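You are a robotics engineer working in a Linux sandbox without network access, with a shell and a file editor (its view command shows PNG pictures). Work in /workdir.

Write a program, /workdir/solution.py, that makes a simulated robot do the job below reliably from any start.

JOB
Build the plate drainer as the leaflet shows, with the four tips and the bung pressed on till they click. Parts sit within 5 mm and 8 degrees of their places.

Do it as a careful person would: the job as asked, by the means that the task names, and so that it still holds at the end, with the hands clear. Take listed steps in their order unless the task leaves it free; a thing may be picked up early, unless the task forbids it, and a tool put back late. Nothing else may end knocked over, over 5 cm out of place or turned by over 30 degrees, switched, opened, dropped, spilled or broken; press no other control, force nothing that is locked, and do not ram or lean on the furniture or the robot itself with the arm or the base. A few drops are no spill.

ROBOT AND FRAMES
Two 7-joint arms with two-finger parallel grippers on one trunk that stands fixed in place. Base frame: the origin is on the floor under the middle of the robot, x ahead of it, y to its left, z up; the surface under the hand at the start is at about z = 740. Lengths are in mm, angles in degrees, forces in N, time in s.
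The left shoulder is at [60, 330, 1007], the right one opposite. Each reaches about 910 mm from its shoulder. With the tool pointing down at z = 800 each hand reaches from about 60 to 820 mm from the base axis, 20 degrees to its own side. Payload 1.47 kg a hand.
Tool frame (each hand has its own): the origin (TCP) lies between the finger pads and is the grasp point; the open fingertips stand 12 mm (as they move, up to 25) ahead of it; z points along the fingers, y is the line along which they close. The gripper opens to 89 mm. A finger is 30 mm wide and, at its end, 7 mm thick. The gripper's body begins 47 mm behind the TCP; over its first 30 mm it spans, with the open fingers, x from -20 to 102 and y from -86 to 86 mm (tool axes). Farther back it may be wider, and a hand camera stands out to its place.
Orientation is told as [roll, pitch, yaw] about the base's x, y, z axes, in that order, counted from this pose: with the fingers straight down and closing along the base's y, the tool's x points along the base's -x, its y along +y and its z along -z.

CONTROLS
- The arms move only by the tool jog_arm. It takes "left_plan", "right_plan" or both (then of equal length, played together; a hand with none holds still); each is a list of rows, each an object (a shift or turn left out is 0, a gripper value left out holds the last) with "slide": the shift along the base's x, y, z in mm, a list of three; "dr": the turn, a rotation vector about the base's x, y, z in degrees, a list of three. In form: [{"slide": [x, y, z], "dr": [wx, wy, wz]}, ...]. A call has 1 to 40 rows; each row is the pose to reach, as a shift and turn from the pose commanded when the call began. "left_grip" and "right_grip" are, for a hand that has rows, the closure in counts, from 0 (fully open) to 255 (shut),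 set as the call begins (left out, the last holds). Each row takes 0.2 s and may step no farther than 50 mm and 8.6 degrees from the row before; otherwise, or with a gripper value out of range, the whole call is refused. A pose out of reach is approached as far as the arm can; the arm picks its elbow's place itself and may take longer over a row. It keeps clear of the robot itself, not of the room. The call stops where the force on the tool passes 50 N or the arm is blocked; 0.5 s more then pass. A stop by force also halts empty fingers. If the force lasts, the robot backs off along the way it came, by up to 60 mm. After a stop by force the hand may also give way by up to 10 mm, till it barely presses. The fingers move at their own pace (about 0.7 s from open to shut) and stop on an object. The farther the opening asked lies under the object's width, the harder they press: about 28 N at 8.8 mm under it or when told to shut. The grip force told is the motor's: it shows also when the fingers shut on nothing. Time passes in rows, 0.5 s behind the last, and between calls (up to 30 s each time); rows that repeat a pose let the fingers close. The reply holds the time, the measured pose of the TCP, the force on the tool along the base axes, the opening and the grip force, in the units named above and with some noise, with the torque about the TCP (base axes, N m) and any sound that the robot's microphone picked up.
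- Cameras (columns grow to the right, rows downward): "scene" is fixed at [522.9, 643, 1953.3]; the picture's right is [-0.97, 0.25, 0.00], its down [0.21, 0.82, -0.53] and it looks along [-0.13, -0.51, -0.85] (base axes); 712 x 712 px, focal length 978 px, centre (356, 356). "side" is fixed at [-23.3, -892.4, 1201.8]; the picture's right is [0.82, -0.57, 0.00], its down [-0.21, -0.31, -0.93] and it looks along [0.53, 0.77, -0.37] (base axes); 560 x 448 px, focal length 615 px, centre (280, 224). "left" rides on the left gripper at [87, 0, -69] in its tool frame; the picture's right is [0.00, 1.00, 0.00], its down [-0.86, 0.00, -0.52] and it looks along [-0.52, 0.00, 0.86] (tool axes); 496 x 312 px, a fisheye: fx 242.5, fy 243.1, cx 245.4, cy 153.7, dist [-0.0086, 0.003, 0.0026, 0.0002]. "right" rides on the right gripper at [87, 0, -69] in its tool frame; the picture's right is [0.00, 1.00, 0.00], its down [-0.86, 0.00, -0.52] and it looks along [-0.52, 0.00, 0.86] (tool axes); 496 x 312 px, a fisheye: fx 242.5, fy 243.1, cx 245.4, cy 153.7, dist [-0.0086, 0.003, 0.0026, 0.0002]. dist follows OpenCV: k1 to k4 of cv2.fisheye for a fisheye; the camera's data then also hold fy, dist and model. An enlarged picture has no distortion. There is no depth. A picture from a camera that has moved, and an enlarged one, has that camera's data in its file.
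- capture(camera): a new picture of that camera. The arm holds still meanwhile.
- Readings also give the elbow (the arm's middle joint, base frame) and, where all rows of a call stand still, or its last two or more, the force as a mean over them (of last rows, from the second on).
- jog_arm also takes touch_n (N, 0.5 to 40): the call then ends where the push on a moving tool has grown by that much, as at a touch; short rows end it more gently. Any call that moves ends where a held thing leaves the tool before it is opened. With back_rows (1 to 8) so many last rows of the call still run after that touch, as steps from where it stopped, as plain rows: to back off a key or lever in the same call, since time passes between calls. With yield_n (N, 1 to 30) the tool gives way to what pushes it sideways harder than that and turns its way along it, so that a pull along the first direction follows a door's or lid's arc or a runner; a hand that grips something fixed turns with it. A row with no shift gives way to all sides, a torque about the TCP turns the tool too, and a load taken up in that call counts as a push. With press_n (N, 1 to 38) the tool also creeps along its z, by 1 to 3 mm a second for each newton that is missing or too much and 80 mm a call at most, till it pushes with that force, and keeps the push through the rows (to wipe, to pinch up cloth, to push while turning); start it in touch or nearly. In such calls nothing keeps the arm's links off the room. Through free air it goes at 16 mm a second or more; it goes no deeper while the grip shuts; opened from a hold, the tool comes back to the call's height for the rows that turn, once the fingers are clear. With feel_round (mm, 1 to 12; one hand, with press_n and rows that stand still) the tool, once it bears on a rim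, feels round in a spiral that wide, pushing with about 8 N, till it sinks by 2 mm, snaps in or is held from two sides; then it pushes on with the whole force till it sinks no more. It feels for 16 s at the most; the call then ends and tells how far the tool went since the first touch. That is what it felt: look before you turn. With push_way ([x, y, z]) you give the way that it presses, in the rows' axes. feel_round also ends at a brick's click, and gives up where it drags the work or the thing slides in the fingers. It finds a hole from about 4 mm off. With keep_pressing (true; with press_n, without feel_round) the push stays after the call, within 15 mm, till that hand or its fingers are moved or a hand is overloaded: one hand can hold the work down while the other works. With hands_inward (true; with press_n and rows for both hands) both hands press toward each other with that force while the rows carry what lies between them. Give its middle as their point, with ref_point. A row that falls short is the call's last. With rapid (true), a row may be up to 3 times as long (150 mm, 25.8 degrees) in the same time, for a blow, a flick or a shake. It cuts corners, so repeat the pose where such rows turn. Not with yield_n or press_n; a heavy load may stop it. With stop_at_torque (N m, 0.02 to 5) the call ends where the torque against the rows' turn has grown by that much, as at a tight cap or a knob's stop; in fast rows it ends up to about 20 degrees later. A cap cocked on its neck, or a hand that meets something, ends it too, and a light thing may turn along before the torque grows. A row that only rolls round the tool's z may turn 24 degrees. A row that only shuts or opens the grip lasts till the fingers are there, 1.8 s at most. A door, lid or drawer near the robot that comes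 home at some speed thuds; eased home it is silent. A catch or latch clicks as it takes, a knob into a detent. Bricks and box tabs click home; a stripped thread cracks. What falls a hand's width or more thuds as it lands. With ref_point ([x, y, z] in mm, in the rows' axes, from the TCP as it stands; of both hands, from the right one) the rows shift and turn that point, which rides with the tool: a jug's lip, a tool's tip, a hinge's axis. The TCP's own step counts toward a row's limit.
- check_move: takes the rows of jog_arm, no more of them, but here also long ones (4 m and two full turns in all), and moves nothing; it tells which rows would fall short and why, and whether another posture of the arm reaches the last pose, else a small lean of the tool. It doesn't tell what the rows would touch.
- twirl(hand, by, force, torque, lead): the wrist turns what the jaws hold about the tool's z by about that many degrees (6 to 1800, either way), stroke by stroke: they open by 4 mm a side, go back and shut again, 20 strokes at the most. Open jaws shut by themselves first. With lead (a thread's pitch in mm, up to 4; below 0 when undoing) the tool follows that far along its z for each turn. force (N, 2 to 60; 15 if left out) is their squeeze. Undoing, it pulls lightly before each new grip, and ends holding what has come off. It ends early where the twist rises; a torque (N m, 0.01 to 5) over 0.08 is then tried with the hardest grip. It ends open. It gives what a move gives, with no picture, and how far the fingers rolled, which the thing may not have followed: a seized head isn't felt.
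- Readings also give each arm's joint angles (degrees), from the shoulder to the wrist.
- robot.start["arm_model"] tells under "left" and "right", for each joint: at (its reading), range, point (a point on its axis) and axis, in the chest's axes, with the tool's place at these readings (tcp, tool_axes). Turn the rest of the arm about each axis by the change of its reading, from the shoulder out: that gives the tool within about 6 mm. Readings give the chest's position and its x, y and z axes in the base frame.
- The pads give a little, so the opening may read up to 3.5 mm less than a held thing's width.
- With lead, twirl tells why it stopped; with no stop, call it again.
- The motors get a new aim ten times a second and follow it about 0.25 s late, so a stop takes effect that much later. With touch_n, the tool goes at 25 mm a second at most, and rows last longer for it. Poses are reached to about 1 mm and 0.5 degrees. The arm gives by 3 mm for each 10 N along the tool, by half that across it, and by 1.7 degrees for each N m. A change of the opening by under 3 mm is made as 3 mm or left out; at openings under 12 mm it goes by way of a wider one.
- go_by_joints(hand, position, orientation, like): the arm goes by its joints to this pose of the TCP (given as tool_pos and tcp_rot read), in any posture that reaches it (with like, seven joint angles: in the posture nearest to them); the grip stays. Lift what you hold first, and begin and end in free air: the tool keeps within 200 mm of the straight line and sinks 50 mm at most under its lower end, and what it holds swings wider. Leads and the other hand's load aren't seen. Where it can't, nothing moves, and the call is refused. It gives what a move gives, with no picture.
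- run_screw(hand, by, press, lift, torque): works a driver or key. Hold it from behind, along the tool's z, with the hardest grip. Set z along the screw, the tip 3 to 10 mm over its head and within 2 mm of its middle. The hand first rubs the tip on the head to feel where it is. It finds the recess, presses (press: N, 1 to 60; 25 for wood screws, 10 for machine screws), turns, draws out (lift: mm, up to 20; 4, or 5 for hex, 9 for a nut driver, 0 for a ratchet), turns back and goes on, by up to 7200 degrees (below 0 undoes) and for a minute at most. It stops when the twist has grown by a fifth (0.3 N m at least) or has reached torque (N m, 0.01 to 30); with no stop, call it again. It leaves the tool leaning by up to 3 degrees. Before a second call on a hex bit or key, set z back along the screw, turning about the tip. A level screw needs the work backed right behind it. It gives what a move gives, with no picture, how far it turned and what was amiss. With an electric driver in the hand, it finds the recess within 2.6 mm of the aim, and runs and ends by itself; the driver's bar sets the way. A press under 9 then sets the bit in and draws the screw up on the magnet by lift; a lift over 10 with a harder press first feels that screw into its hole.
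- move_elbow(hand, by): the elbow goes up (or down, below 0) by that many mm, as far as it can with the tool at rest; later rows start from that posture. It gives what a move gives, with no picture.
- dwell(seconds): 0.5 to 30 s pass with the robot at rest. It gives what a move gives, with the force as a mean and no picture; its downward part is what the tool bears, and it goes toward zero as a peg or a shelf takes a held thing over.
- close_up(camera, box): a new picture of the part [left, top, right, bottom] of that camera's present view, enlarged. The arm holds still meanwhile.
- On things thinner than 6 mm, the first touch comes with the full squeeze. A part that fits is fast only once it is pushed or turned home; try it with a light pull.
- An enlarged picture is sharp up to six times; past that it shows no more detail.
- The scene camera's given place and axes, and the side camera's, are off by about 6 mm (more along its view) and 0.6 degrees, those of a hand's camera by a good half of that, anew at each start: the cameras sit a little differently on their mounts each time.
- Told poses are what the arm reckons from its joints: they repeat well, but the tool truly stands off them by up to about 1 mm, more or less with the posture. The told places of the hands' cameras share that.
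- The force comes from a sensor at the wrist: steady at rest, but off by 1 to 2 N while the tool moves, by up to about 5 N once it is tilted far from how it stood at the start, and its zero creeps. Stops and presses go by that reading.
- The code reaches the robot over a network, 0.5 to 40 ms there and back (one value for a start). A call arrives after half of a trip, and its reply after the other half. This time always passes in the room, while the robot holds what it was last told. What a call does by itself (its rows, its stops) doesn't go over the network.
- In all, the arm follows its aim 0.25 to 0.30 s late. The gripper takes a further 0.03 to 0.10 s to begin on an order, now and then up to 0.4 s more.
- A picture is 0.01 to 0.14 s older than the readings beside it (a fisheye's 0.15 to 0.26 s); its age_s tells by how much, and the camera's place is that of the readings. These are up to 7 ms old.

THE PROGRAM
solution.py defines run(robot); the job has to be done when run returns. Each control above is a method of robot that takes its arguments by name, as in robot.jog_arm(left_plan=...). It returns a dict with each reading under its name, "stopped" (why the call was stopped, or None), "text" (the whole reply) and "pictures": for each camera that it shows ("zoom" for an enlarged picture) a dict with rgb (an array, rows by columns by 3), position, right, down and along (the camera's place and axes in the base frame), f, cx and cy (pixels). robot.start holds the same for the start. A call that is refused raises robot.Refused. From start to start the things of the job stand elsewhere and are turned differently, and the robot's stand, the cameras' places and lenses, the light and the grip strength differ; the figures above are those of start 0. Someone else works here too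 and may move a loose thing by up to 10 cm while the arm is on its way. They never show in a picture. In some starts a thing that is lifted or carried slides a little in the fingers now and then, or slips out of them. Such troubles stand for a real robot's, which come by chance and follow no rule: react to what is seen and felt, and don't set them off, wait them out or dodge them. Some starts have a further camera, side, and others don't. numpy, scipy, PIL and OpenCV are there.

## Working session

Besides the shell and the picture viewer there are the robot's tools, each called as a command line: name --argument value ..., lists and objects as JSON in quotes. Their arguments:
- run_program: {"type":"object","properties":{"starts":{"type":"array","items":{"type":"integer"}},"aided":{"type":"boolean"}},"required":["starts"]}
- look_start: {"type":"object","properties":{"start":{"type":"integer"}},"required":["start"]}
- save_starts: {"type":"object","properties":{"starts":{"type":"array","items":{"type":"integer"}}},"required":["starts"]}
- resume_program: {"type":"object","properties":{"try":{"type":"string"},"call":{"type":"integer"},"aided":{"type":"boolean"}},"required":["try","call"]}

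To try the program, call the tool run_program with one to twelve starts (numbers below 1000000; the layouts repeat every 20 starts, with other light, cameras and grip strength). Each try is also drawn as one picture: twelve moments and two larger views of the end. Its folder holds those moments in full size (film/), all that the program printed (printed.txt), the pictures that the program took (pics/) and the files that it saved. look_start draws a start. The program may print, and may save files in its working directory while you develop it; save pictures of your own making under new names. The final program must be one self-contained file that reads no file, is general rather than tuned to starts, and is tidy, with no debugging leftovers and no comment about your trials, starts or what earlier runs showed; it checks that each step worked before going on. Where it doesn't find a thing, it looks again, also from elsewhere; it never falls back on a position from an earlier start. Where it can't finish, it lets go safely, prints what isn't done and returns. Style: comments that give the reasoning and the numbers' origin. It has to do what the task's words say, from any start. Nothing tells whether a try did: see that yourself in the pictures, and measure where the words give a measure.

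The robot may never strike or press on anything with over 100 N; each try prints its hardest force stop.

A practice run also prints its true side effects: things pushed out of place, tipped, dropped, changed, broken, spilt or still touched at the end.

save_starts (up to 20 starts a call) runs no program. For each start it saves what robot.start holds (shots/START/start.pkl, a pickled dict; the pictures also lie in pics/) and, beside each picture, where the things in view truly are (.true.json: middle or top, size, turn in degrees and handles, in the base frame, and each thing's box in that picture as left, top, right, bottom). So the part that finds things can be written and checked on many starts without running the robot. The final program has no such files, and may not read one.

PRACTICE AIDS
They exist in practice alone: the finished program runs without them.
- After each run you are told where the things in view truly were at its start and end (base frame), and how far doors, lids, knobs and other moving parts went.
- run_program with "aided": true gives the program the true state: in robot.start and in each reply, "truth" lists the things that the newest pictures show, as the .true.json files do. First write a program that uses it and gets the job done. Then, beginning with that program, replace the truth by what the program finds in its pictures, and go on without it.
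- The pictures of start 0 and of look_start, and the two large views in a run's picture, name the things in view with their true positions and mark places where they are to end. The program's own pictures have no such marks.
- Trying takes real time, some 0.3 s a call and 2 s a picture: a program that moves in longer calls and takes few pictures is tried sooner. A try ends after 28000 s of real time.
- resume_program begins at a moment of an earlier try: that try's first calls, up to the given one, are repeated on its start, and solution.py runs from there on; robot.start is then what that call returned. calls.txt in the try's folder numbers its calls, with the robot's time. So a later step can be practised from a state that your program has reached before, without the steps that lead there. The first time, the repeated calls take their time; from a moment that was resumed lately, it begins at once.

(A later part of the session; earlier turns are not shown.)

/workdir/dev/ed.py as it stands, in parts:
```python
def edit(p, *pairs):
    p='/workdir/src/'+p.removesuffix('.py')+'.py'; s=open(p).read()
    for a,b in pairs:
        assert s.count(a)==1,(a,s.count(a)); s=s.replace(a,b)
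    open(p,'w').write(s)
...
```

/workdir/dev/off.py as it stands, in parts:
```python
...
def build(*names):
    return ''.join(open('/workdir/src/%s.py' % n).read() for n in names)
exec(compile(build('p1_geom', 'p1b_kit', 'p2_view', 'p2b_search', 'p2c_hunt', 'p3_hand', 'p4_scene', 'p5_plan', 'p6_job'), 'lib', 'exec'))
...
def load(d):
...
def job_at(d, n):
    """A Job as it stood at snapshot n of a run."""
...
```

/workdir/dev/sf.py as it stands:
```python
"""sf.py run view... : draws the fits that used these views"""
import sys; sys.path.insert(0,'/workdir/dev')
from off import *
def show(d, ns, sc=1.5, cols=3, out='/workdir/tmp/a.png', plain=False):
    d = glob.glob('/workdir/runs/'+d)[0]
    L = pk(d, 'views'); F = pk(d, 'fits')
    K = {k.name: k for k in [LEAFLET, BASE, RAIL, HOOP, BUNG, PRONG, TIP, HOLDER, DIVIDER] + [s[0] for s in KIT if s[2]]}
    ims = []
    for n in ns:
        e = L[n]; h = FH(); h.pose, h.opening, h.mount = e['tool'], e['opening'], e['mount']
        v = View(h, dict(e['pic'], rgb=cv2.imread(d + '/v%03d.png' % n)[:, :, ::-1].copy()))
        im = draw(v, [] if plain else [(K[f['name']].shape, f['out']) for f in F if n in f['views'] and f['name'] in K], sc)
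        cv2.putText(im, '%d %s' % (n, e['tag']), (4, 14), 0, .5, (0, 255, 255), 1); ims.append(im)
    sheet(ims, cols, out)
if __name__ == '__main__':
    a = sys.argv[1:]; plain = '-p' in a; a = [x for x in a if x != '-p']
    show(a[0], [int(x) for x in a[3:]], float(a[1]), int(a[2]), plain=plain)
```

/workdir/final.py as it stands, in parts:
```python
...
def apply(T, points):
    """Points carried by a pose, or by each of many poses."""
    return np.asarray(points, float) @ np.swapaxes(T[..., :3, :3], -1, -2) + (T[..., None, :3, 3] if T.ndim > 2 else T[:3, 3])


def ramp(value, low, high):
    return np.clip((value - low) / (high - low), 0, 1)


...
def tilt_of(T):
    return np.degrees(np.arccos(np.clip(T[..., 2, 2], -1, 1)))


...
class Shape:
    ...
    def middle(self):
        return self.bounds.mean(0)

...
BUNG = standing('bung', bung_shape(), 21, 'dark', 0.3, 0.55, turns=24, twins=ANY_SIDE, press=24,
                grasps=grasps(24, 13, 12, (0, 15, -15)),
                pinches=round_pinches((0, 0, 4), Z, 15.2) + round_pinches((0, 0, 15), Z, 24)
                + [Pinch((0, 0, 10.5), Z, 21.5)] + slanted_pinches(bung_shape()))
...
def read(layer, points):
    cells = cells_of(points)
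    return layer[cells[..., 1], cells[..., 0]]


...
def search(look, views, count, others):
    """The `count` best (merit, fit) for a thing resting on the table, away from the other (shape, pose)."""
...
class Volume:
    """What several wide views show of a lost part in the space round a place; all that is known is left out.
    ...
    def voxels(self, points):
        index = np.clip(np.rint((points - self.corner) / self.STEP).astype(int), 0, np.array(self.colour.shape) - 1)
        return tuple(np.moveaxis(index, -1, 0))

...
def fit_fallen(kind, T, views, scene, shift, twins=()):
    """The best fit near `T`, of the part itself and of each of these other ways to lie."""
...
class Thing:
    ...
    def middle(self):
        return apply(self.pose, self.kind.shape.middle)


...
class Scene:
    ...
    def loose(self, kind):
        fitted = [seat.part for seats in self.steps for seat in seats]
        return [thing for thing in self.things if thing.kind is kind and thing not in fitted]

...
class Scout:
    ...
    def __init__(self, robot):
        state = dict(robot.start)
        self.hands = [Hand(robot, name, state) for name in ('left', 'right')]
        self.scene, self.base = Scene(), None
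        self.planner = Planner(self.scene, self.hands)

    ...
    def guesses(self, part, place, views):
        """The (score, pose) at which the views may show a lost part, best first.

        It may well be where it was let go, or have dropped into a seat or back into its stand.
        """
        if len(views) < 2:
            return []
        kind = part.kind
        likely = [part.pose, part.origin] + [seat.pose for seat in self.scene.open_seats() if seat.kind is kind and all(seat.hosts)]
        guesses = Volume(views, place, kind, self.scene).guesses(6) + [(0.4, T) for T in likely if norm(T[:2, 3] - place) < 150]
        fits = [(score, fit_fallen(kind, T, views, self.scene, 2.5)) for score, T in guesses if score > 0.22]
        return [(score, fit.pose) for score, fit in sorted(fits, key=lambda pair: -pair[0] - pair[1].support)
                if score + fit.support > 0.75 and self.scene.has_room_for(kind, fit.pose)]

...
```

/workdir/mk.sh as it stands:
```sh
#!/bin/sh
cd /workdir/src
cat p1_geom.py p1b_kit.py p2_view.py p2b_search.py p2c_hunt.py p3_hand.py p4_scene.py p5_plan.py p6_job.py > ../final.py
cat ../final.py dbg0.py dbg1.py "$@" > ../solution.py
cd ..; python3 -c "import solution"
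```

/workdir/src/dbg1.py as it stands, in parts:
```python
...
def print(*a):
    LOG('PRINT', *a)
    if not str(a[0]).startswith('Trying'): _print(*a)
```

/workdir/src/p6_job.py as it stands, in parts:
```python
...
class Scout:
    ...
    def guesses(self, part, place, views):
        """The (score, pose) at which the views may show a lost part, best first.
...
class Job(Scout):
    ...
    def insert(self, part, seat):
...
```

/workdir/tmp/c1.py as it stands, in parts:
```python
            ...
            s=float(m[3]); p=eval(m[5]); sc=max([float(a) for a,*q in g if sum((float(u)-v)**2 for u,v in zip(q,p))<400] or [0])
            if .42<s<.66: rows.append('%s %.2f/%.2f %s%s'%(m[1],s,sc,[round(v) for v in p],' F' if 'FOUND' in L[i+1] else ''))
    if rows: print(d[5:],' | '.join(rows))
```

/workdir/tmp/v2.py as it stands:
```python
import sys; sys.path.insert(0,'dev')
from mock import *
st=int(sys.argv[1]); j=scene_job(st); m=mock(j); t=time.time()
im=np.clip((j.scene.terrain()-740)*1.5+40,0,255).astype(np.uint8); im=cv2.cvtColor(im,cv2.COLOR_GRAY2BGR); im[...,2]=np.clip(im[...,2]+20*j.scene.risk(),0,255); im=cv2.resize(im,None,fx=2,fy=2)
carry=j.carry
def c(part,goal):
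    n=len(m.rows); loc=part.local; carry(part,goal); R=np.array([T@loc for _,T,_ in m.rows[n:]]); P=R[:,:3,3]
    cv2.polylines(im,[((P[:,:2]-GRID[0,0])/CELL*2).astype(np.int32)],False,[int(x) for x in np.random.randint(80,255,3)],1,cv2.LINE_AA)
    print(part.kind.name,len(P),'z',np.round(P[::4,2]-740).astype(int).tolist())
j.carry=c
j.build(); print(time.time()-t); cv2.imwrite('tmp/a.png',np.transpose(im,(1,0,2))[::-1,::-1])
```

```bash
cd /workdir; awk '/== plan prong/{f=1} f' runs/038_start105/log.txt | grep -n "" | grep "==\|TROUBLE\|FOUND\|thud\|snap'" | cut -c1-200 | tail -22; grep -n -B32 "== locate prong" runs/038_start105/log.txt | tail -36 | cut -c1-250; python3 dev/sf.py 038_start100 1.5 2 86 87 88 89; grep -c TROUBLE runs/038_start101/log.txt; grep "==" runs/038_start101/log.txt | awk '{printf "%s %s %s; ",$2,$3,$4}' | cut -c1-1800
```

```text
1:== plan prong t=572
4:== pick prong t=572
15:== insert prong t=590
33:== plan prong t=608
36:== pick prong t=608
47:== insert prong t=625
67:== plan prong t=642
70:== pick prong t=642
79:== insert prong t=650
99:== plan prong t=667
102:== pick prong t=667
111:== insert prong t=675
131:== plan tip t=691
134:== pick tip t=691
145:== insert tip t=703
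174:!! TROUBLE in insert the prong is not in its place
176:== locate prong t=733
330:== set_down tip t=907
751-   l t702.9 n2 [529.0, 347.7, 769.5] hd0 ln0 miss [-0.1, -0.0, 0.1, 0.4, -0.1, -0.0] F [0.2, 0.2, -0.5] op 16.8 J[-13, 19, 10, 128, -7, 32, 3] P[393, 0, 31, -1]  
752-== insert tip t=703
753-   l t708.4 n21 [650.4, 121.8, 905.7] hd-19 ln0 miss [0.0, 0.3, 0.4, 0.0, 0.1, 0.1] F [0.1, 0.2, -0.7] op 16.8 J[4, 35, 20, 80, -12, 66, 7] P[569, 0, 65, 0]  
754-   l t709.9 n1 [650.7, 121.9, 906.5] hd-19 ln0 miss [0.3, 0.1, -0.4, 0.0, 0.1, 0.1] F [0.2, 0.2, -0.7] op 16.8 J[4, 35, 20, 80, -12, 66, 7] P[569, 0, 65, 0]  
755-   look v144 left insert tip
756-     fit base [144] sup 0.69 n 555 [-1.1, 0.2, 0.8, 0.1, -0.0, -0.5]
757-   look v145 left insert tip
758-     fit prong [145] sup 0.85 n 54 [-0.1, 0.0, -0.0, -0.5, -0.1, -0.0]
759-     fit tip [145] sup 0.81 n 59 [-0.2, -0.0, 0.4, -0.1, 0.2, -0.0]
760-     fit tip [145] sup 0.82 n 60 [-0.8, -0.0, 1.0, -0.1, 1.2, 0.0]
761-   l t711.3 n2 [652.2, 122.0, 903.2] hd-19 ln0 miss [-0.2, 0.8, 0.5, -0.1, 0.3, 0.1] F [0.0, 0.1, -0.6] op 16.8 J[4, 35, 20, 80, -12, 66, 7] P[570, 0, 65, 0]  
762-   l t712.9 n4 [652.4, 122.1, 894.6] hd-19 ln0 miss [-0.1, 0.7, 0.1, 0.0, -0.1, -0.0] F [0.1, 0.5, -0.8] op 16.8 J[5, 36, 19, 80, -12, 66, 7] P[569, 0, 65, 0] {'touch_n': 3} 
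763-   l t714.5 n10 [652.8, 122.5, 889.8] hd-19 ln0 miss [0.1, 0.1, -11.1, 0.0, -0.1, -0.0] F [0.1, 0.2, -0.1] op 16.8 J[5, 36, 19, 80, -12, 65, 7] P[569, 0, 64, 0] {'touch_n': 3} ['stopped in row 6 (left hand): the force on the tool changed by as mu
764-   LOWER touched True left 8.1 of 10.0
765-   l t716.7 n8 [655.7, 121.4, 883.6] hd-19 ln0 miss [3.1, 0.1, 6.2, -0.0, 0.8, -0.0] F [0.1, 0.3, 13.1] op 16.8 J[5, 37, 19, 81, -13, 63, 7] P[567, 0, 62, 0] {'press_n': 15.0, 'push_way': [0, 0, -1]} 
766-   l t718.8 n8 [656.9, 120.6, 881.8] hd-19 ln1 miss [1.4, 0.4, 1.8, -0.0, 0.4, -0.0] F [0.0, 0.1, 17.9] op 16.8 J[5, 37, 19, 81, -13, 63, 7] P[566, 0, 61, 0] {'press_n': 18.0, 'push_way': [0, 0, -1]} 
767-   l t721.0 n8 [657.9, 119.7, 881.5] hd-19 ln1 miss [1.2, 0.5, 0.3, 0.0, 0.3, -0.0] F [0.4, 0.0, 21.1] op 16.8 J[5, 37, 19, 81, -13, 62, 7] P[566, 0, 61, 0] {'press_n': 21.0, 'push_way': [0, 0, -1]} 
768-   l t723.1 n8 [658.6, 119.4, 881.2] hd-19 ln1 miss [0.8, 0.1, 0.3, -0.0, 0.2, -0.0] F [1.0, -0.2, 24.2] op 16.8 J[5, 37, 19, 81, -13, 62, 7] P[565, 0, 61, 0] {'press_n': 24.0, 'push_way': [0, 0, -1]} 
769-   l t724.2 n3 [656.9, 120.8, 881.3] hd-19 ln1 miss [-2.2, -0.8, 7.1, 0.0, -0.3, 0.0] F [1.3, -0.3, 15.0] op 16.8 J[5, 37, 19, 81, -13, 62, 7] P[565, 0, 61, 0]  
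770-   l t725.3 n3 [655.9, 121.1, 881.6] hd-19 ln1 miss [-1.1, 0.1, 4.2, 0.0, -0.3, 0.0] F [1.4, -0.3, 10.4] op 16.8 J[5, 36, 19, 81, -13, 63, 7] P[565, 0, 61, 0]  
771-   l t726.5 n3 [655.3, 121.5, 881.6] hd-19 ln1 miss [-0.7, -0.2, 3.1, 0.0, -0.2, 0.0] F [1.3, -0.3, 7.1] op 16.8 J[5, 37, 19, 81, -13, 63, 7] P[565, 0, 62, 0]  
772-   l t727.6 n3 [654.2, 121.4, 881.7] hd-19 ln0 miss [-1.0, 0.5, 2.0, -0.0, -0.2, 0.0] F [1.4, -0.3, 4.9] op 16.8 J[5, 36, 19, 81, -13, 63, 7] P[565, 0, 62, 0]  
773-   l t728.7 n3 [654.0, 122.2, 882.0] hd-19 ln0 miss [-1.0, -0.5, 2.2, -0.0, -0.4, 0.0] F [0.4, 0.0, 4.0] op 16.8 J[5, 37, 19, 81, -12, 64, 7] P[566, 0, 62, 0]  
774-   l t729.9 n3 [653.5, 121.9, 882.0] hd-19 ln0 miss [-0.9, 0.2, 2.3, 0.0, -0.4, 0.0] F [0.4, 0.1, 2.2] op 16.8 J[5, 37, 19, 81, -12, 64, 7] P[567, 0, 63, 0]  
775-   l t731.4 n5 [652.6, 122.4, 891.1] hd-19 ln0 miss [-1.4, -0.1, 4.0, 0.0, -0.3, 0.0] F [0.1, 0.1, -0.8] op 16.8 J[5, 36, 19, 80, -12, 65, 7] P[568, 0, 64, 0]  
776-   l t732.7 n4 [652.2, 122.9, 908.1] hd-19 ln0 miss [-0.6, -0.1, -0.4, 0.0, -0.0, -0.0] F [0.3, 0.1, -0.8] op 16.8 J[5, 35, 19, 79, -12, 67, 6] P[572, 0, 66, 0]  
777-   look v146 left insert tip
778-     fit base [146] sup 0.74 n 528 [-0.2, -0.0, 0.7, -0.0, -0.1, 0.1]
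779-   look v147 left insert tip
780-     fit prong [147] sup 0.20 n 52 [0.2, 0.0, -0.0, -0.3, 2.1, 0.0]
781-!! TROUBLE in insert the prong is not in its place
782-PRINT Trying again: the prong is not in its place.
783:== locate prong t=733
0
survey t=16 ; calibrate t=26 ; calibrate t=51 ; survey t=169 ; plan rail t=222; pick rail t=222; insert rail t=241; plan rail t=257; pick rail t=257; insert rail t=271; plan hoop t=286; pick hoop t=286; insert hoop t=293; plan hoop t=311; pick hoop t=311; insert hoop t=328; plan hoop t=346; pick hoop t=346; insert hoop t=354; plan hoop t=372; pick hoop t=372; insert hoop t=380; plan hoop t=397; pick hoop t=397; insert hoop t=405; plan hoop t=422; pick hoop t=422; insert hoop t=434; survey t=451 ; survey t=517 ; survey t=576 ; survey t=640 ; survey t=685 ; survey t=749 ; survey t=794 ; survey t=840 ; plan bung t=899; pick bung t=899; insert bung t=913; plan prong t=934; pick prong t=934; insert prong t=948; plan prong t=967; pick prong t=967; insert prong t=975; plan prong t=992; pick prong t=992; insert prong t=1003; plan prong t=1018; pick prong t=1018; insert prong t=1025; plan tip t=1040; pick tip t=1040; insert tip t=1052; plan tip t=1071; pick tip t=1071; insert tip t=1080; plan tip t=1101; pick tip t=1101; insert tip t=1116; plan tip t=1137; pick tip t=1137; insert tip t=1147; plan holder t=1168; pick holder t=1168; insert holder t=1180; plan divider t=1197; pick divider t=1197; insert divider t=1205; plan divider t=1223; pick divider t=1223; insert divider t=1230; inspect t=1249 ; 
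```

View /workdir/tmp/a.png

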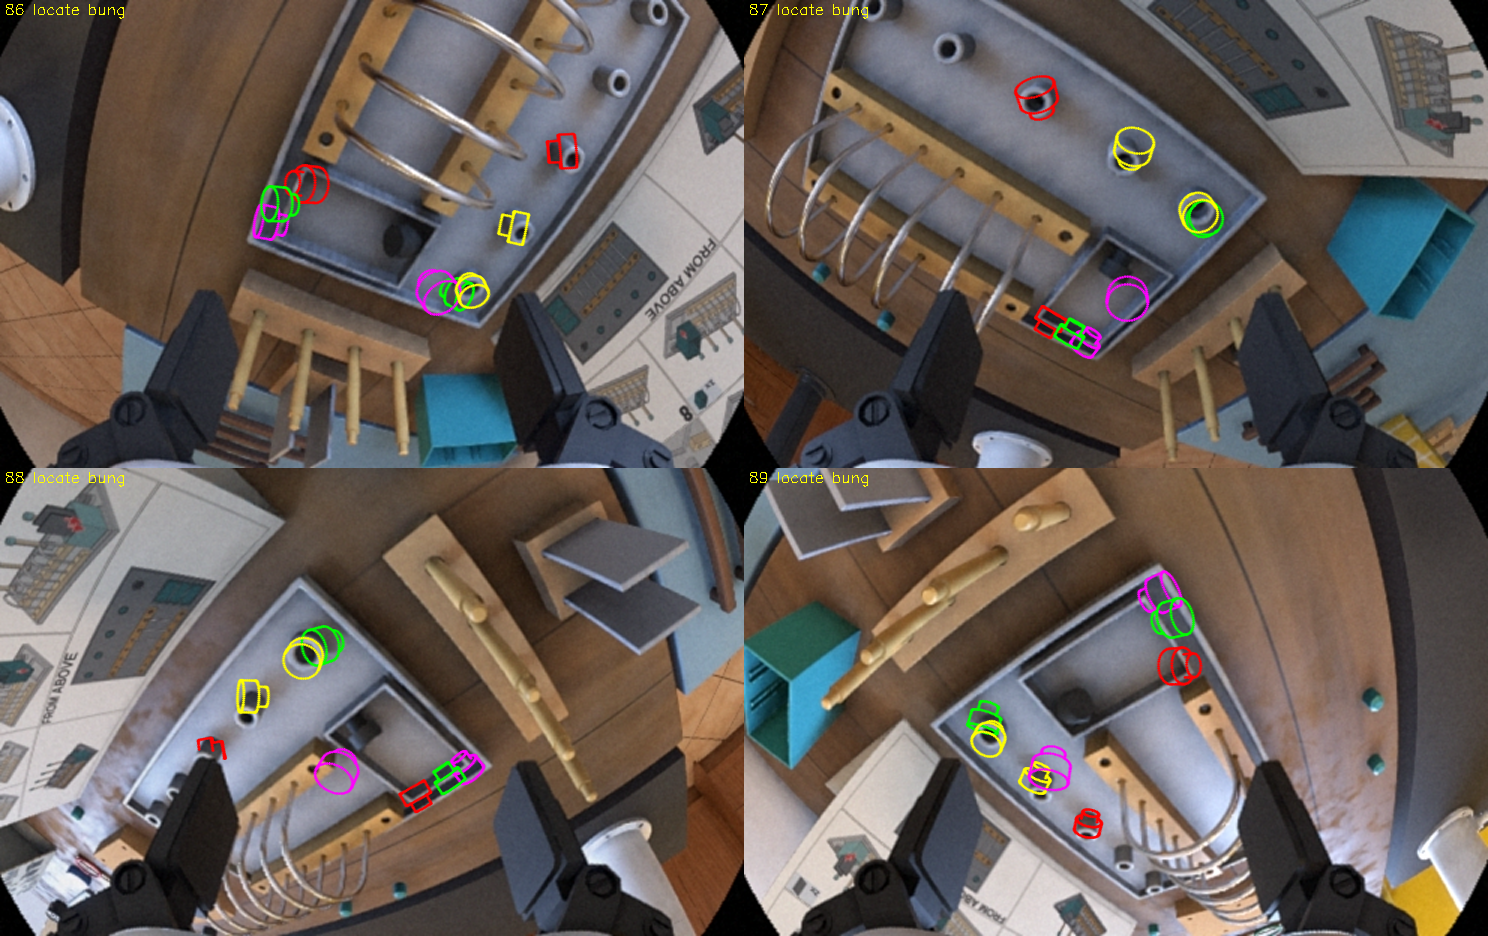

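```bash
cd /workdir; cat > tmp/m9.py <<'EOF'
import sys; sys.path.insert(0, "/workdir"); from dev.off import *
d='runs/038_start100'; j,S=job_at(d,11); H,V=load(d)
for n,h in H.items(): h.grey=S['grey'][n]
part=j.scene.loose(BUNG)[0]
for vs in (V[86:90],V[90:95]):
    t=time.time(); vol=Volume(vs,part.middle[:2],BUNG,j.scene); G=vol.guesses(30)
    print(time.time()-t,[('%.2f'%s,np.round(apply(inv(j.base.pose)@T,BUNG.shape.middle)).astype(int).tolist()) for s,T in G])
    c=vol.colour; p=apply(j.base.pose,(100,0,17)); i=vol.voxels(p); print(p,c[i[0]-5:i[0]+6,i[1]-5:i[1]+6,i[2]].max(), c.max())
EOF
python3 tmp/m9.py; sed -n '/^def colour_shares/,/^def /p' src/p2b_search.py src/p2_view.py | head -30; echo; grep -n "search dark" runs/038_start101/log.txt | cut -c1-260; sed -n '/    def find(self/,/    def find_base/p;/    def find_missing/,/    def around/p' src/p6_job.py
```

```text
3.001483917236328 [('0.45', [0, 70, 16]), ('0.43', [143, 66, 7]), ('0.42', [65, 69, 18]), ('0.41', [138, -94, 13]), ('0.40', [94, -85, 20]), ('0.40', [104, 119, 10]), ('0.40', [147, 68, 22]), ('0.40', [135, 64, 14]), ('0.39', [5, 72, 25]), ('0.39', [102, -77, 27]), ('0.39', [124, -89, 11]), ('0.39', [93, -95, 13])]
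[ 453.72 -195.92  757.64] 0.99999595 0.9999982
3.222019910812378 [('0.44', [140, 66, 12]), ('0.43', [65, 69, 17]), ('0.42', [93, -86, 18]), ('0.42', [-1, 70, 14]), ('0.42', [139, -89, 18]), ('0.41', [125, -90, 14]), ('0.41', [149, 66, 18]), ('0.40', [111, 118, 10]), ('0.40', [101, -82, 24]), ('0.39', [104, 112, 13])]
[ 453.72 -195.92  757.64] 0.9999841 0.9999994
def colour_shares(rgb, grey):
    """How much each pixel, taken relative to the base's grey, is of each colour (0 to 1).

    The limits lie between what the kit and the table show under all lights: the table has the
    stands' hue at half their brightness, and the blue bench is a paler teal than the tips.
    """
    rgb = (rgb + np.float32(4)) / np.float32(grey)
    red, blue, light = np.log(rgb[..., 0] / rgb[..., 1]), np.log(rgb[..., 2] / rgb[..., 1]), rgb.mean(2)
    tint = abs(red) + abs(blue)
    return {'teal': ramp(red, -0.2, -0.45) * ramp(abs(blue), 0.35, 0.2),
            'wood': ramp(red - blue, 0.25, 0.4) * ramp(light, 0.55, 0.8),
            'table': ramp(red - blue, 0.15, 0.3) * ramp(red - blue, 0.95, 0.75) * ramp(light, 0.85, 0.65),
            'grey': ramp(tint, 0.42, 0.22) * ramp(red, -0.2, -0.1) * ramp(light, 0.35, 0.55),
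            'dark': ramp(tint, 0.5, 0.3) * ramp(light, 0.7, 0.5)}


def overhead(views, look, others):

95:  search dark 21 [('1.12/0.43', [228, -264, 740, 0, 0, 0]), ('0.74/0.44', [350, 454, 740, 0, 0, 0]), ('0.61/0.25', [311, 357, 740, 0, 0, 0]), ('0.57/0.29', [400, 541, 740, 0, 0, 0])]
141:  search dark 21 [('1.07/0.45', [228, -264, 739, 0, 0, 0]), ('0.73/0.45', [350, 454, 740, 0, 0, 0]), ('0.56/0.29', [402, 543, 740, 0, 0, 0]), ('0.39/0.12', [465, -278, 740, 0, 0, 0])]
483:  search dark 21 [('1.00/0.46', [227, -264, 740, 0, 0, 0]), ('0.89/0.44', [265, 420, 740, 0, 0, 0]), ('0.82/0.27', [348, 541, 740, 0, 0, 0]), ('0.81/0.46', [349, 454, 740, 0, 0, 0])]
531:  search dark 21 [('1.01/0.46', [228, -264, 739, 0, 0, 0]), ('0.78/0.45', [350, 454, 740, 0, 0, 0]), ('0.58/0.20', [347, 544, 740, 0, 0, 0]), ('0.37/0.09', [297, -188, 740, 0, 0, 0])]
570:  search dark 21 [('0.92/0.47', [228, -264, 740, 0, 0, 0]), ('0.79/0.42', [351, 452, 740, 0, 0, 0]), ('0.78/0.46', [399, 541, 740, 0, 0, 0]), ('0.78/0.39', [265, 420, 740, 0, 0, 0])]
619:  search dark 21 [('1.01/0.49', [228, -264, 739, 0, 0, 0]), ('0.79/0.46', [349, 454, 740, 0, 0, 0]), ('0.51/0.19', [347, 544, 740, 0, 0, 0]), ('0.39/0.10', [327, -223, 740, 0, 0, 0])]
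647:  search dark 21 [('0.90/0.54', [349, 453, 740, 0, 0, 0]), ('0.87/0.44', [266, 419, 740, 0, 0, 0]), ('0.86/0.46', [228, -264, 740, 0, 0, 0]), ('0.75/0.26', [351, 538, 740, 0, 0, 0])]
693:  search dark 21 [('0.96/0.49', [229, -263, 740, 0, 0, 0]), ('0.80/0.47', [350, 454, 740, 0, 0, 0]), ('0.64/0.35', [404, 543, 740, 0, 0, 0]), ('0.54/0.19', [347, 543, 740, 0, 0, 0])]
730:  search dark 21 [('0.92/0.45', [228, -264, 740, 0, 0, 0]), ('0.85/0.50', [349, 454, 740, 0, 0, 0]), ('0.79/0.46', [399, 540, 740, 0, 0, 0]), ('0.66/0.34', [599, 634, 740, 0, 0, 0])]
778:  search dark 21 [('0.97/0.47', [229, -264, 740, 0, 0, 0]), ('0.76/0.45', [349, 454, 740, 0, 0, 0]), ('0.58/0.29', [399, 542, 740, 0, 0, 0]), ('0.39/0.10', [666, 433, 740, 0, 0, 0])]
    def find(self, kind, count, views, ignore=()):
        """Poses of up to `count` things of a kind. If the views do not show them all, more are added to them."""
        others = self.scene.others(*[t for t in self.scene.things if t in ignore or t.parent in ignore])
        least = kind.look.merit - 0.35 * bool(ignore)  # one that is sought anew has parts all over it
        for places in (SECOND_SURVEY, None):
            if kind is BUNG:
                found = self.tell_bung(search(kind.look, views, 4, others))
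            else:
                found = [fit.pose for merit, fit in search(kind.look, views, count, others)
                         if merit > least - (0 if places else 0.15)]
            if len(found) == count or not places:
                return found
            views += self.survey(places)

    def tell_bung(self, guesses):
        """Other dark things of its size lie about, and in a shadow it is fainter than they are. In enlarged
        looks from three sides it gets a support over 0.7, a knurled nut of its width under 0.6."""
        best = (0.63, [])
        for merit, guess in guesses:
            if best[0] < 0.7 and merit > BUNG.look.merit:
                close = self.close_looks(BUNG, guess.pose)
                fit = Fit(BUNG.shape, guess.pose, close, (2.5, 2.5, 0.6, 0.15, 0.15, 0), others=guess.others)
                best = max(best, (fit.support, [fit.pose]), key=lambda pair: pair[0])
        return best[1]

    def find_base(self, hand):
    def find_missing(self, views):
        """Search for all of the kit that is not known yet: big things first, as they hide the small ones."""
        for kind, count, part, slots in KIT:
            missing = count - sum(thing.kind is kind for thing in self.scene.things)
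            for T in self.find(kind, missing, views) if missing else ():
                thing = Thing(kind, T)
                self.scene.things += [thing] + [Thing(part, flat(x, y, STAND_FLOOR), thing) for x, y in slots]
        self.scene.map_table(views)

    def around(self, thing):
```

```bash
cd /workdir; cat > tmp/st4.py <<'EOF'
import re,glob,collections
rows=[]
for f in sorted(glob.glob('runs/03[12368]_start*/log.txt')):
    L=open(f).read().split('\n'); mode=''
    for i,l in enumerate(L):
        if l.startswith('=='): mode=l.split()[1:3]
        if 'LOWER' in l and mode==['insert','tip']:
            left=float(re.search(r'left ([-\d.]+)',l)[1]); p0=eval(re.search(r'(\[.*?\])',L[i-1])[1]); P=[]
            for m in L[i+1:i+6]:
                if 'press_n' in m: P.append(m)
                else: break
            if P:
                p=eval(re.search(r'(\[.*?\])',P[-1])[1]); snap=any('snap' in m for m in P)
                rows.append((f[5:-8],len(P),snap,left,round(left-(p0[2]-p[2]),1),round(((p[0]-p0[0])**2+(p[1]-p0[1])**2)**.5,1),re.search(r'ln\d+',P[0])[0]))
print(collections.Counter((r[1],r[2]) for r in rows))
import numpy as np
ok=np.array([r[3:6] for r in rows if r[2]]); print(np.percentile(ok,[0,5,50,95,100],axis=0))
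for r in rows:
    if not r[2] or r[1]>1: print(r)
EOF
python3 tmp/st4.py; python3 dev/sf.py 038_start105 1.3 3 145 146 147 148 149 150
```

```text
Counter({(1, True): 230, (1, False): 2, (2, True): 1, (4, False): 1})
[[ 5.6  -3.2   0.7 ]
 [ 6.65 -1.9   1.3 ]
 [ 7.5  -1.2   2.3 ]
 [ 8.2  -0.4   3.3 ]
 [ 8.7   0.    4.  ]]
('031_start59', 2, True, 5.6, -3.2, 4.0, 'ln1')
('038_start105', 4, False, 8.1, -0.5, 6.6, 'ln0')
('038_start107', 1, False, 1.4, 0.8, 2.1, 'ln15')
('038_start107', 1, False, 1.8, 1.2, 2.9, 'ln15')
```

View /workdir/tmp/a.png

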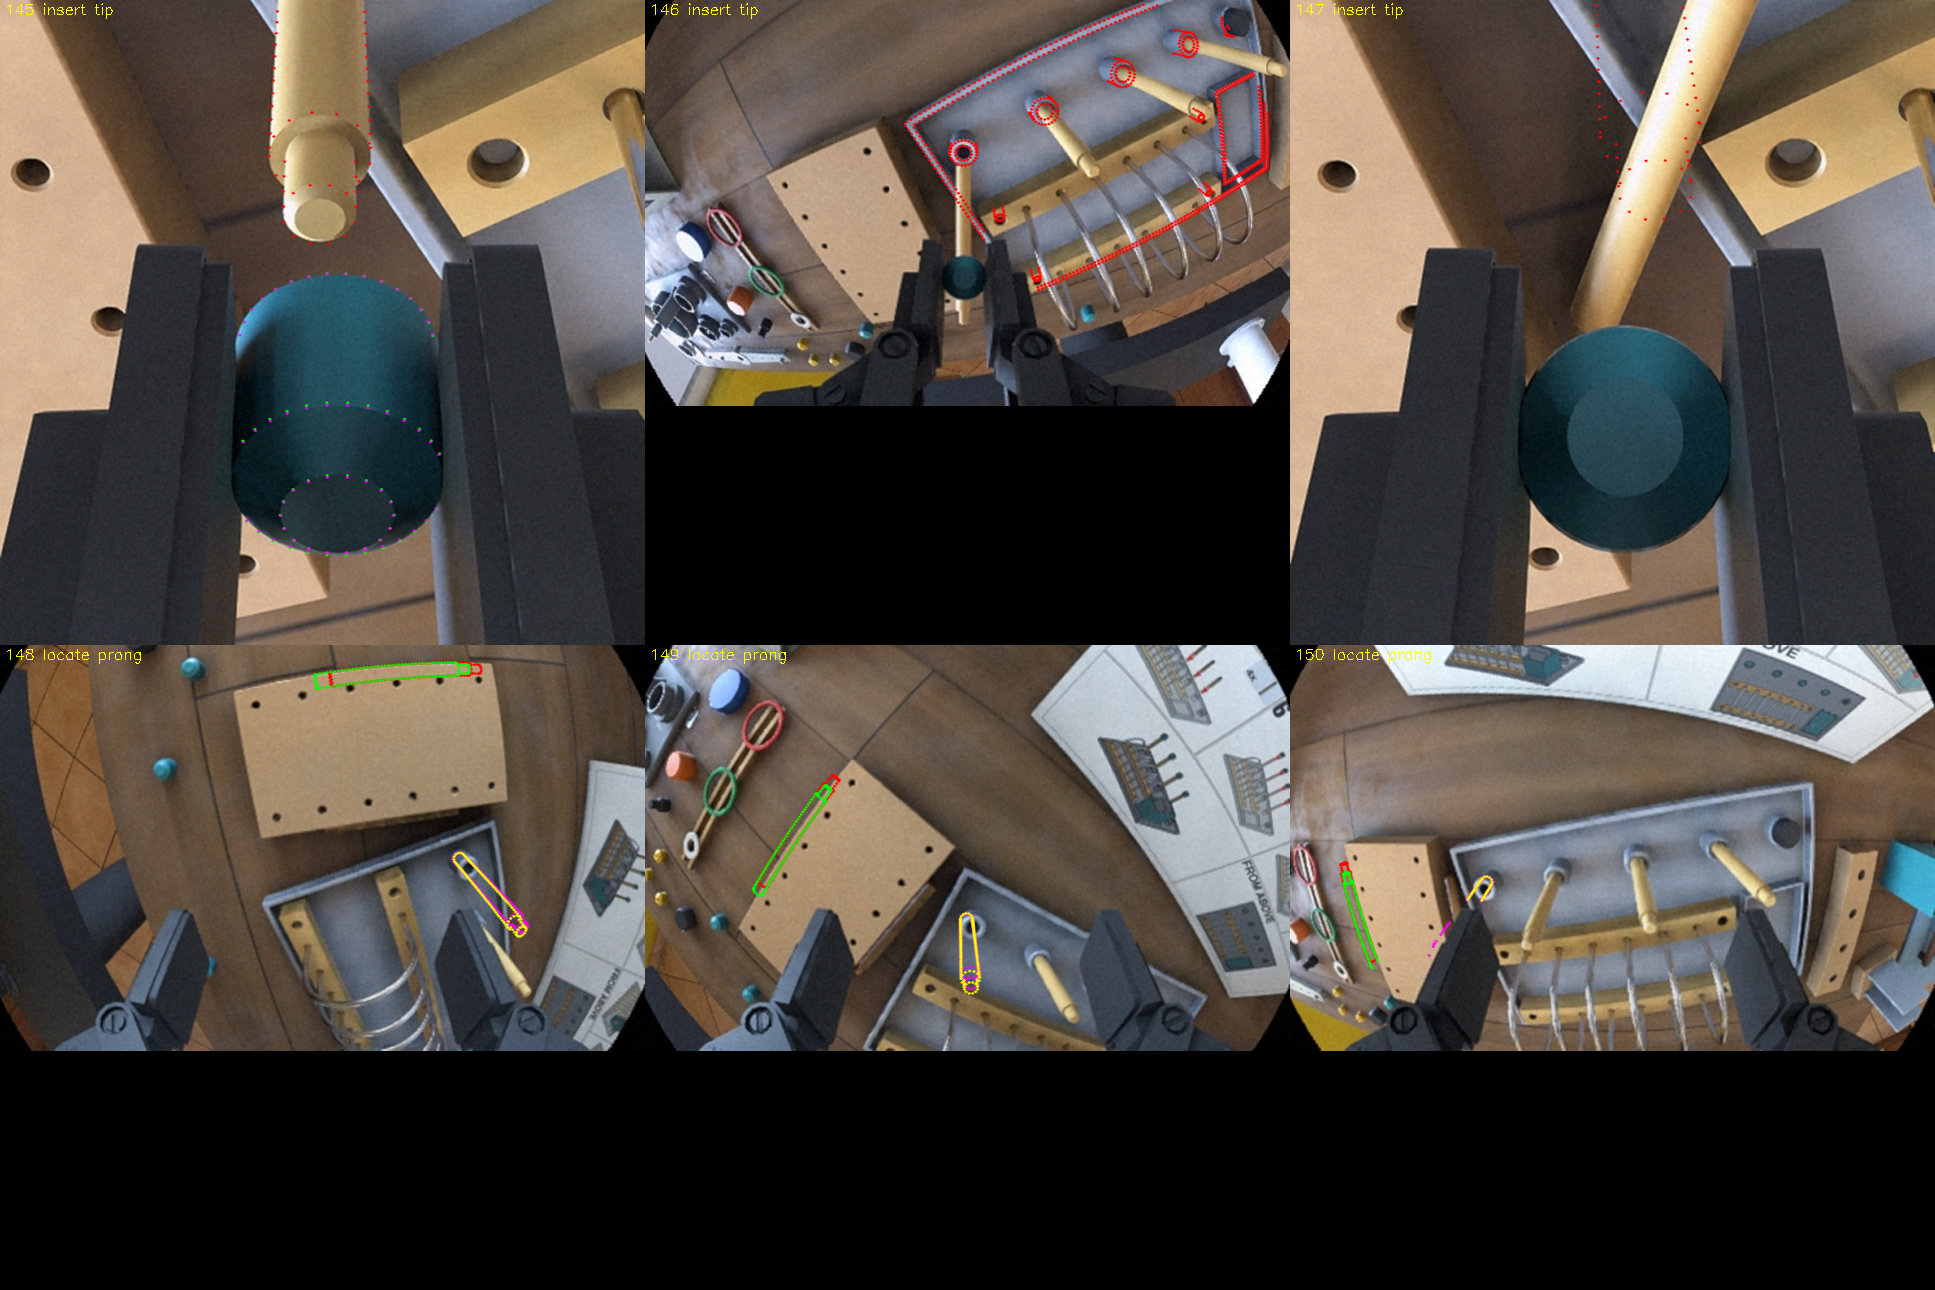

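```bash
cd /workdir; grep -h "fit bung\|search dark" runs/038_start101/log.txt | cut -c1-100 | head -42; echo; for f in runs/03[268]_start*/log.txt; do awk '/search dark/{n++} /== plan rail/{exit} /fit bung/{printf "%s ",$(NF-8)} END{printf "| "}' $f; done; echo; for d in runs/038_start*; do echo -n "$d $(grep -c "heard: snap" $d/log.txt); "; done; grep -n "fit bung" runs/038_start101/log.txt | head -1
```

```text
  search dark 21 [('1.12/0.43', [228, -264, 740, 0, 0, 0]), ('0.74/0.44', [350, 454, 740, 0, 0, 0]),
     fit bung [22, 23] sup 0.58 n 198 [1.2, 0.2, 0.7, -0.0, 0.0, -0.0]
     fit bung [24, 25, 26] sup 0.26 n 298 [1.7, 1.3, -0.2, 0.0, -0.0, -0.0]
     fit bung [27, 28, 29] sup 0.19 n 293 [-0.0, 1.0, -0.1, 0.0, 0.0, -0.0]
     fit bung [30, 31, 32] sup 0.25 n 299 [-0.6, -0.1, -0.0, 0.0, 0.0, -0.0]
  search dark 21 [('1.07/0.45', [228, -264, 739, 0, 0, 0]), ('0.73/0.45', [350, 454, 740, 0, 0, 0]),
     fit bung [39, 40] sup 0.56 n 198 [0.1, -0.7, 0.4, -0.0, 0.0, -0.0]
     fit bung [41, 42, 43] sup 0.27 n 299 [2.2, 0.7, -0.0, 0.0, -0.0, -0.0]
     fit bung [44, 45, 46] sup 0.29 n 298 [-2.5, -2.2, -0.0, 0.0, -0.0, 0.0]
  search dark 21 [('1.00/0.46', [227, -264, 740, 0, 0, 0]), ('0.89/0.44', [265, 420, 740, 0, 0, 0]),
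     fit bung [101, 102] sup 0.54 n 199 [1.6, -0.5, 0.3, -0.0, 0.0, -0.0]
     fit bung [103, 104, 105] sup 0.42 n 296 [-3.5, 0.5, 0.1, -0.0, -0.0, 0.0]
     fit bung [106, 107, 108] sup 0.23 n 298 [-0.9, -1.1, -0.3, 0.0, -0.0, -0.0]
     fit bung [109, 110, 111] sup 0.24 n 296 [-0.5, -3.2, 0.5, 0.0, -0.0, 0.0]
  search dark 21 [('1.01/0.46', [228, -264, 739, 0, 0, 0]), ('0.78/0.45', [350, 454, 740, 0, 0, 0]),
     fit bung [118, 119] sup 0.51 n 197 [1.7, 0.4, -0.9, -0.0, -0.0, -0.0]
     fit bung [120, 121, 122] sup 0.30 n 296 [-2.3, -1.8, -1.1, -0.0, -0.0, 0.0]
     fit bung [123, 124, 125] sup 0.23 n 300 [0.5, -3.2, -0.1, 0.0, 0.0, -0.0]
  search dark 21 [('0.92/0.47', [228, -264, 740, 0, 0, 0]), ('0.79/0.42', [351, 452, 740, 0, 0, 0]),
     fit bung [130, 131] sup 0.54 n 198 [0.4, -0.4, 0.8, -0.0, 0.0, -0.0]
     fit bung [132, 133, 134] sup 0.28 n 296 [-2.8, -1.1, 0.1, 0.0, -0.0, 0.0]
     fit bung [135, 136, 137] sup 0.27 n 300 [0.5, -1.3, 0.3, 0.0, -0.0, 0.0]
     fit bung [138, 139, 140] sup 0.40 n 296 [-1.2, -1.7, 0.1, 0.0, 0.0, 0.0]
  search dark 21 [('1.01/0.49', [228, -264, 739, 0, 0, 0]), ('0.79/0.46', [349, 454, 740, 0, 0, 0]),
     fit bung [147, 148] sup 0.56 n 198 [0.7, -0.6, 0.5, -0.0, 0.0, -0.0]
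     fit bung [149, 150, 151] sup 0.28 n 297 [-0.7, -2.6, -0.1, -0.0, -0.0, 0.0]
  search dark 21 [('0.90/0.54', [349, 453, 740, 0, 0, 0]), ('0.87/0.44', [266, 419, 740, 0, 0, 0]), 
     fit bung [156, 157, 158] sup 0.27 n 296 [-1.0, -2.0, -0.1, 0.0, -0.0, 0.0]
     fit bung [159, 160, 161] sup 0.42 n 296 [-1.6, -0.3, -0.7, 0.0, 0.0, 0.0]
     fit bung [162, 163] sup 0.56 n 198 [0.8, -1.1, 0.7, -0.0, 0.0, -0.0]
     fit bung [164, 165, 166] sup 0.20 n 299 [-1.9, -4.7, -0.2, 0.0, -0.0, 0.0]
  search dark 21 [('0.96/0.49', [229, -263, 740, 0, 0, 0]), ('0.80/0.47', [350, 454, 740, 0, 0, 0]),
     fit bung [] sup 0.00 n 0 [0.0, 0.0, 0.0, 0.0, 0.0, 0.0]
     fit bung [173, 174, 175] sup 0.26 n 298 [1.2, 1.8, -0.4, 0.0, -0.0, 0.0]
     fit bung [176, 177, 178] sup 0.28 n 302 [3.3, -3.6, 0.2, 0.0, -0.0, -0.0]
  search dark 21 [('0.92/0.45', [228, -264, 740, 0, 0, 0]), ('0.85/0.50', [349, 454, 740, 0, 0, 0]),
     fit bung [] sup 0.00 n 0 [0.0, 0.0, 0.0, 0.0, 0.0, 0.0]
     fit bung [183, 184, 185] sup 0.27 n 296 [-1.4, -2.3, 0.3, 0.0, -0.0, -0.0]
     fit bung [186, 187, 188] sup 0.25 n 301 [0.4, 0.2, 0.5, 0.0, -0.0, 0.0]
     fit bung [189, 190, 191] sup 0.16 n 295 [0.9, -0.5, -0.0, -0.0, 0.0, 0.0]
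  search dark 21 [('0.97/0.47', [229, -264, 740, 0, 0, 0]), ('0.76/0.45', [349, 454, 740, 0, 0, 0]),
     fit bung [198, 199] sup 0.63 n 198 [0.6, -0.6, 1.0, -0.0, 0.0, -0.0]

0.89 | 0.70 0.27 0.48 | 0.94 | 0.80 | 0.67 0.25 0.27 0.53 | 0.87 | 0.93 | 0.91 | 0.87 | 0.92 | 0.79 | 0.82 | 0.81 | 0.87 | 0.88 | 0.90 | 0.80 | 0.70 0.29 0.23 0.21 | 0.62 0.24 0.61 | 0.86 | 0.84 | 0.80 | 0.64 0.28 0.14 | 0.92 | 0.82 | 0.58 0.26 0.19 0.25 0.56 0.27 0.29 | 0.81 | 0.89 | 0.66 0.28 0.51 0.22 | 0.53 0.74 | 0.93 | 0.92 | 0.87 | 0.79 | 0.90 | 0.82 | 
runs/038_start100 0; runs/038_start101 5; runs/038_start102 5; runs/038_start104 5; runs/038_start105 1; runs/038_start106 5; runs/038_start107 5; runs/038_start108 5; runs/038_start96 5; runs/038_start97 5; runs/038_start98 5; runs/038_start99 5; 105:     fit bung [22, 23] sup 0.58 n 198 [1.2, 0.2, 0.7, -0.0, 0.0, -0.0]
```

```bash
cd /workdir; cat > tmp/m9.py <<'EOF'
import sys; sys.path.insert(0, "/workdir"); import dev.off as O; from dev.off import *
d='runs/038_start100'; j,S=job_at(d,11); H,V=load(d)
for n,h in H.items(): h.grey=S['grey'][n]
part=j.scene.loose(BUNG)[0]; cs=O.colour_shares
v=V[86]; print('light', [round(float(((v.rgb[y-1:y+2,x-1:x+2]+4.)/v.hand.grey).mean()),2) for x,y in ((268,158),(262,165),(230,165),(245,175),(255,140),(300,150))])
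for hi,lo in eval(sys.argv[1]):
    def c2(rgb,grey):
        r=cs(rgb,grey); light=((rgb+np.float32(4))/np.float32(grey)).mean(2); r['black']=r['dark']*ramp(light,hi,lo); return r
    O.colour_shares=c2
    for vs in (V[86:90],V[90:95]):
        G=Volume(vs,part.middle[:2],replace(BUNG,colour='black'),j.scene).guesses(6)
        out=[]
        for s,T in G:
            f=fit_fallen(BUNG,T,vs,j.scene,2.5); out.append(('%.2f/%.2f'%(s,f.support),np.round(apply(inv(j.base.pose)@f.pose,BUNG.shape.middle)).astype(int).tolist(),round(tilt_of(f.pose))))
        print(hi,lo,out,flush=True)
EOF
(python3 tmp/m9.py "[(0.45,0.33),(0.3,0.22)]" > tmp/o1.txt & python3 tmp/m9.py "[(0.38,0.27),(0.25,0.18)]" > tmp/o2.txt; wait); cat tmp/o1.txt tmp/o2.txt; grep -l "locate bung" runs/0[23]*/log.txt
```

```text
light [0.2, 0.16, 0.51, 0.4, 0.34, 0.64]
0.45 0.33 [('0.54/0.30', [110, -4, 17], 53)]
0.45 0.33 [('0.56/0.29', [110, 0, 17], 68)]
0.3 0.22 [('0.52/0.33', [111, -3, 15], 63)]
0.3 0.22 [('0.51/0.22', [112, -3, 16], 72)]
light [0.2, 0.16, 0.51, 0.4, 0.34, 0.64]
0.38 0.27 [('0.57/0.31', [110, -3, 16], 60)]
0.38 0.27 [('0.57/0.22', [112, -4, 16], 72)]
0.25 0.18 [('0.39/0.19', [109, -3, 14], 62)]
0.25 0.18 [('0.37/0.30', [111, -3, 19], 51)]
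runs/020_start16/log.txt
runs/021_start1/log.txt
runs/021_start11/log.txt
runs/021_start12/log.txt
runs/021_start13/log.txt
runs/023_start1/log.txt
runs/023_start11/log.txt
runs/023_start12/log.txt
runs/023_start13/log.txt
runs/025_start11/log.txt
runs/025_start12/log.txt
runs/025_start2/log.txt
runs/026_start3/log.txt
runs/032_start65/log.txt
runs/036_start92/log.txt
runs/038_start100/log.txt
runs/038_start96/log.txt
```

```bash
cd /workdir; grep -n "colour_shares" src/p*.py; cat > tmp/edit.py <<'EOF'
import sys; sys.path.insert(0,'dev'); from ed import *
f=[n for n in ('p2_view','p2b_search') if 'def colour_shares' in open('src/%s.py'%n).read()][0]
edit(f,
('''            'dark': ramp(tint, 0.5, 0.3) * ramp(light, 0.7, 0.5)}''',
 '''            'dark': ramp(tint, 0.5, 0.3) * ramp(light, 0.7, 0.5),
            'black': ramp(tint, 0.5, 0.3) * ramp(light, 0.42, 0.3)}'''))
edit('p6_job',
('''        guesses = Volume(views, place, kind, self.scene).guesses(6) + [(0.4, T) for T in likely if norm(T[:2, 3] - place) < 150]
''','''        guesses = Volume(views, place, kind, self.scene).guesses(6) + [(0.4, T) for T in likely if norm(T[:2, 3] - place) < 150]
        if kind is BUNG:  # in a shadow the floor is dark too, but the bung has only half its brightness
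            guesses += Volume(views, place, replace(kind, colour='black'), self.scene).guesses(3)
'''),
('''        looks from three sides it gets a support over 0.7, a knurled nut of its width under 0.6."""
        best = (0.63, [])
''','''        looks from three sides it gets a support over 0.7, a knurled nut of its width under 0.6. Deep
        shadow takes up to 0.2 off, so the bar sinks with each search that finds nothing."""
        best = (self.bung_bar, [])
'''),
('''                best = max(best, (fit.support, [fit.pose]), key=lambda pair: pair[0])
        return best[1]
''','''                best = max(best, (fit.support, [fit.pose]), key=lambda pair: pair[0])
        self.bung_bar = max(self.bung_bar - 0.05, 0.48)
        return best[1]
'''),
('''        self.scene, self.base = Scene(), None
''','''        self.scene, self.base, self.bung_bar = Scene(), None, 0.63
'''))
EOF
python3 tmp/edit.py; ./mk.sh; cp -r src src_bak_039; cat > tmp/m9.py <<'EOF'
import sys; sys.path.insert(0, "/workdir"); from dev.off import *
for d in sys.argv[1:]:
    S=pk(d,'snaps'); H,V=load(d); found=[eval(re.search(r'\[.*?\]',l)[0]) for l in open(d+'/log.txt') if 'FOUND bung' in l]
    n=[k for k,s in enumerate(S) if s['what']=='locate' and any(t['lost'] and t['kind']=='bung' for t in s['things'])][0]
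    j,s=job_at(d,n)
    for name,h in H.items(): h.grey=s['grey'][name]
    part=[t for t in j.scene.things if t.kind is BUNG][0]
    G=j.guesses(part,part.middle[:2],V[s['view']:s['view']+4])
    print(d,found[:1],[('%.2f'%sc,np.round(apply(T,BUNG.shape.middle)).astype(int).tolist()) for sc,T in G[:3]],flush=True)
EOF
(python3 tmp/m9.py runs/038_start100 runs/038_start96 runs/036_start92 > tmp/o1.txt 2>&1 & python3 tmp/m9.py runs/032_start65 runs/025_start11 runs/025_start12 runs/025_start2 > tmp/o2.txt 2>&1; wait); cat tmp/o1.txt tmp/o2.txt; python3 tmp/v2.py 1 | tail -1; awk 'length>140' final.py | wc -l; awk '{ if (length>m) m=length } END {print m, NR}' final.py; grep -n -i "start [0-9]\|trial\|debug\|earlier\|open(\|pickle\|TODO\|print(" final.py; python3 -m pyflakes final.py 2>&1 | head; sed -n 1,45p final.py
```

```text
src/p2b_search.py:26:def colour_shares(rgb, grey):
src/p2b_search.py:57:        energy, colours = (dx ** 2 + dy ** 2).sum(2) + 9, colour_shares(rgb, view.hand.grey)
src/p2c_hunt.py:35:        share = clear * colour_shares(view.rgb, view.hand.grey).get(colour, 0.0)
runs/038_start100 [] [('0.56', [451, -206, 758])]
runs/038_start96 [[446.0, -307.0, 750.0]] [('0.64', [445, -304, 748]), ('0.65', [445, -304, 749])]
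runs/036_start92 [[448.0, -10.0, 752.0]] [('0.66', [448, -6, 750]), ('0.61', [448, -6, 750])]
runs/032_start65 [[415.0, -318.0, 750.0]] [('0.52', [415, -319, 755]), ('0.67', [417, -316, 759])]
runs/025_start11 [[404.0, 1.0, 759.0]] [('0.57', [403, 8, 762]), ('0.57', [404, 1, 755]), ('0.49', [528, 56, 760])]
runs/025_start12 [[469.0, -121.0, 751.0]] [('0.40', [658, -166, 762])]
runs/025_start2 [[395.0, -309.0, 750.0]] [('0.70', [394, -309, 761]), ('0.58', [396, -310, 762])]
13.047919988632202
2
142 2405
2372:                print(f'Trying again: {trouble}.')
2400:        print('The plate drainer is built.')
2403:        print(f'Stopped: {reason}. Not put in:', ', '.join(f'{n} x {name}' for name, n in missing.items()) or 'any part')
python3.13: No module named pyflakes
"""Builds the plate drainer in the order of its leaflet.

Lengths are in mm, angles in degrees, forces in N. A pose is a 4 x 4 matrix, in the
robot's base frame unless said otherwise.
"""
import collections
import contextlib
import functools
import itertools
import re
from dataclasses import dataclass, replace

import cv2
import numpy as np
from numpy.linalg import inv, norm
from scipy.ndimage import maximum_filter, maximum_filter1d
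from scipy.optimize import least_squares
from scipy.spatial.transform import Rotation

TABLE = 740.0


class Trouble(Exception):
    """A step did not go as it should; it may be tried again."""


class Hopeless(Exception):
    """Trying again would not help."""


# ---------------------------------------------------------------- poses

DOWN = np.diag([1.0, -1.0, -1.0, 1.0])  # fingers down, camera on the +x side


def pose(at=(0, 0, 0), turn=(0, 0, 0)):
    """The pose with this place and rotation vector."""
    T = np.eye(4)
    T[:3, :3] = cv2.Rodrigues(np.radians(np.array(turn, float)))[0]
    T[:3, 3] = at
    return T


def flat(x, y, z, yaw=0.0):
    return pose((x, y, z), (0, 0, yaw))
```

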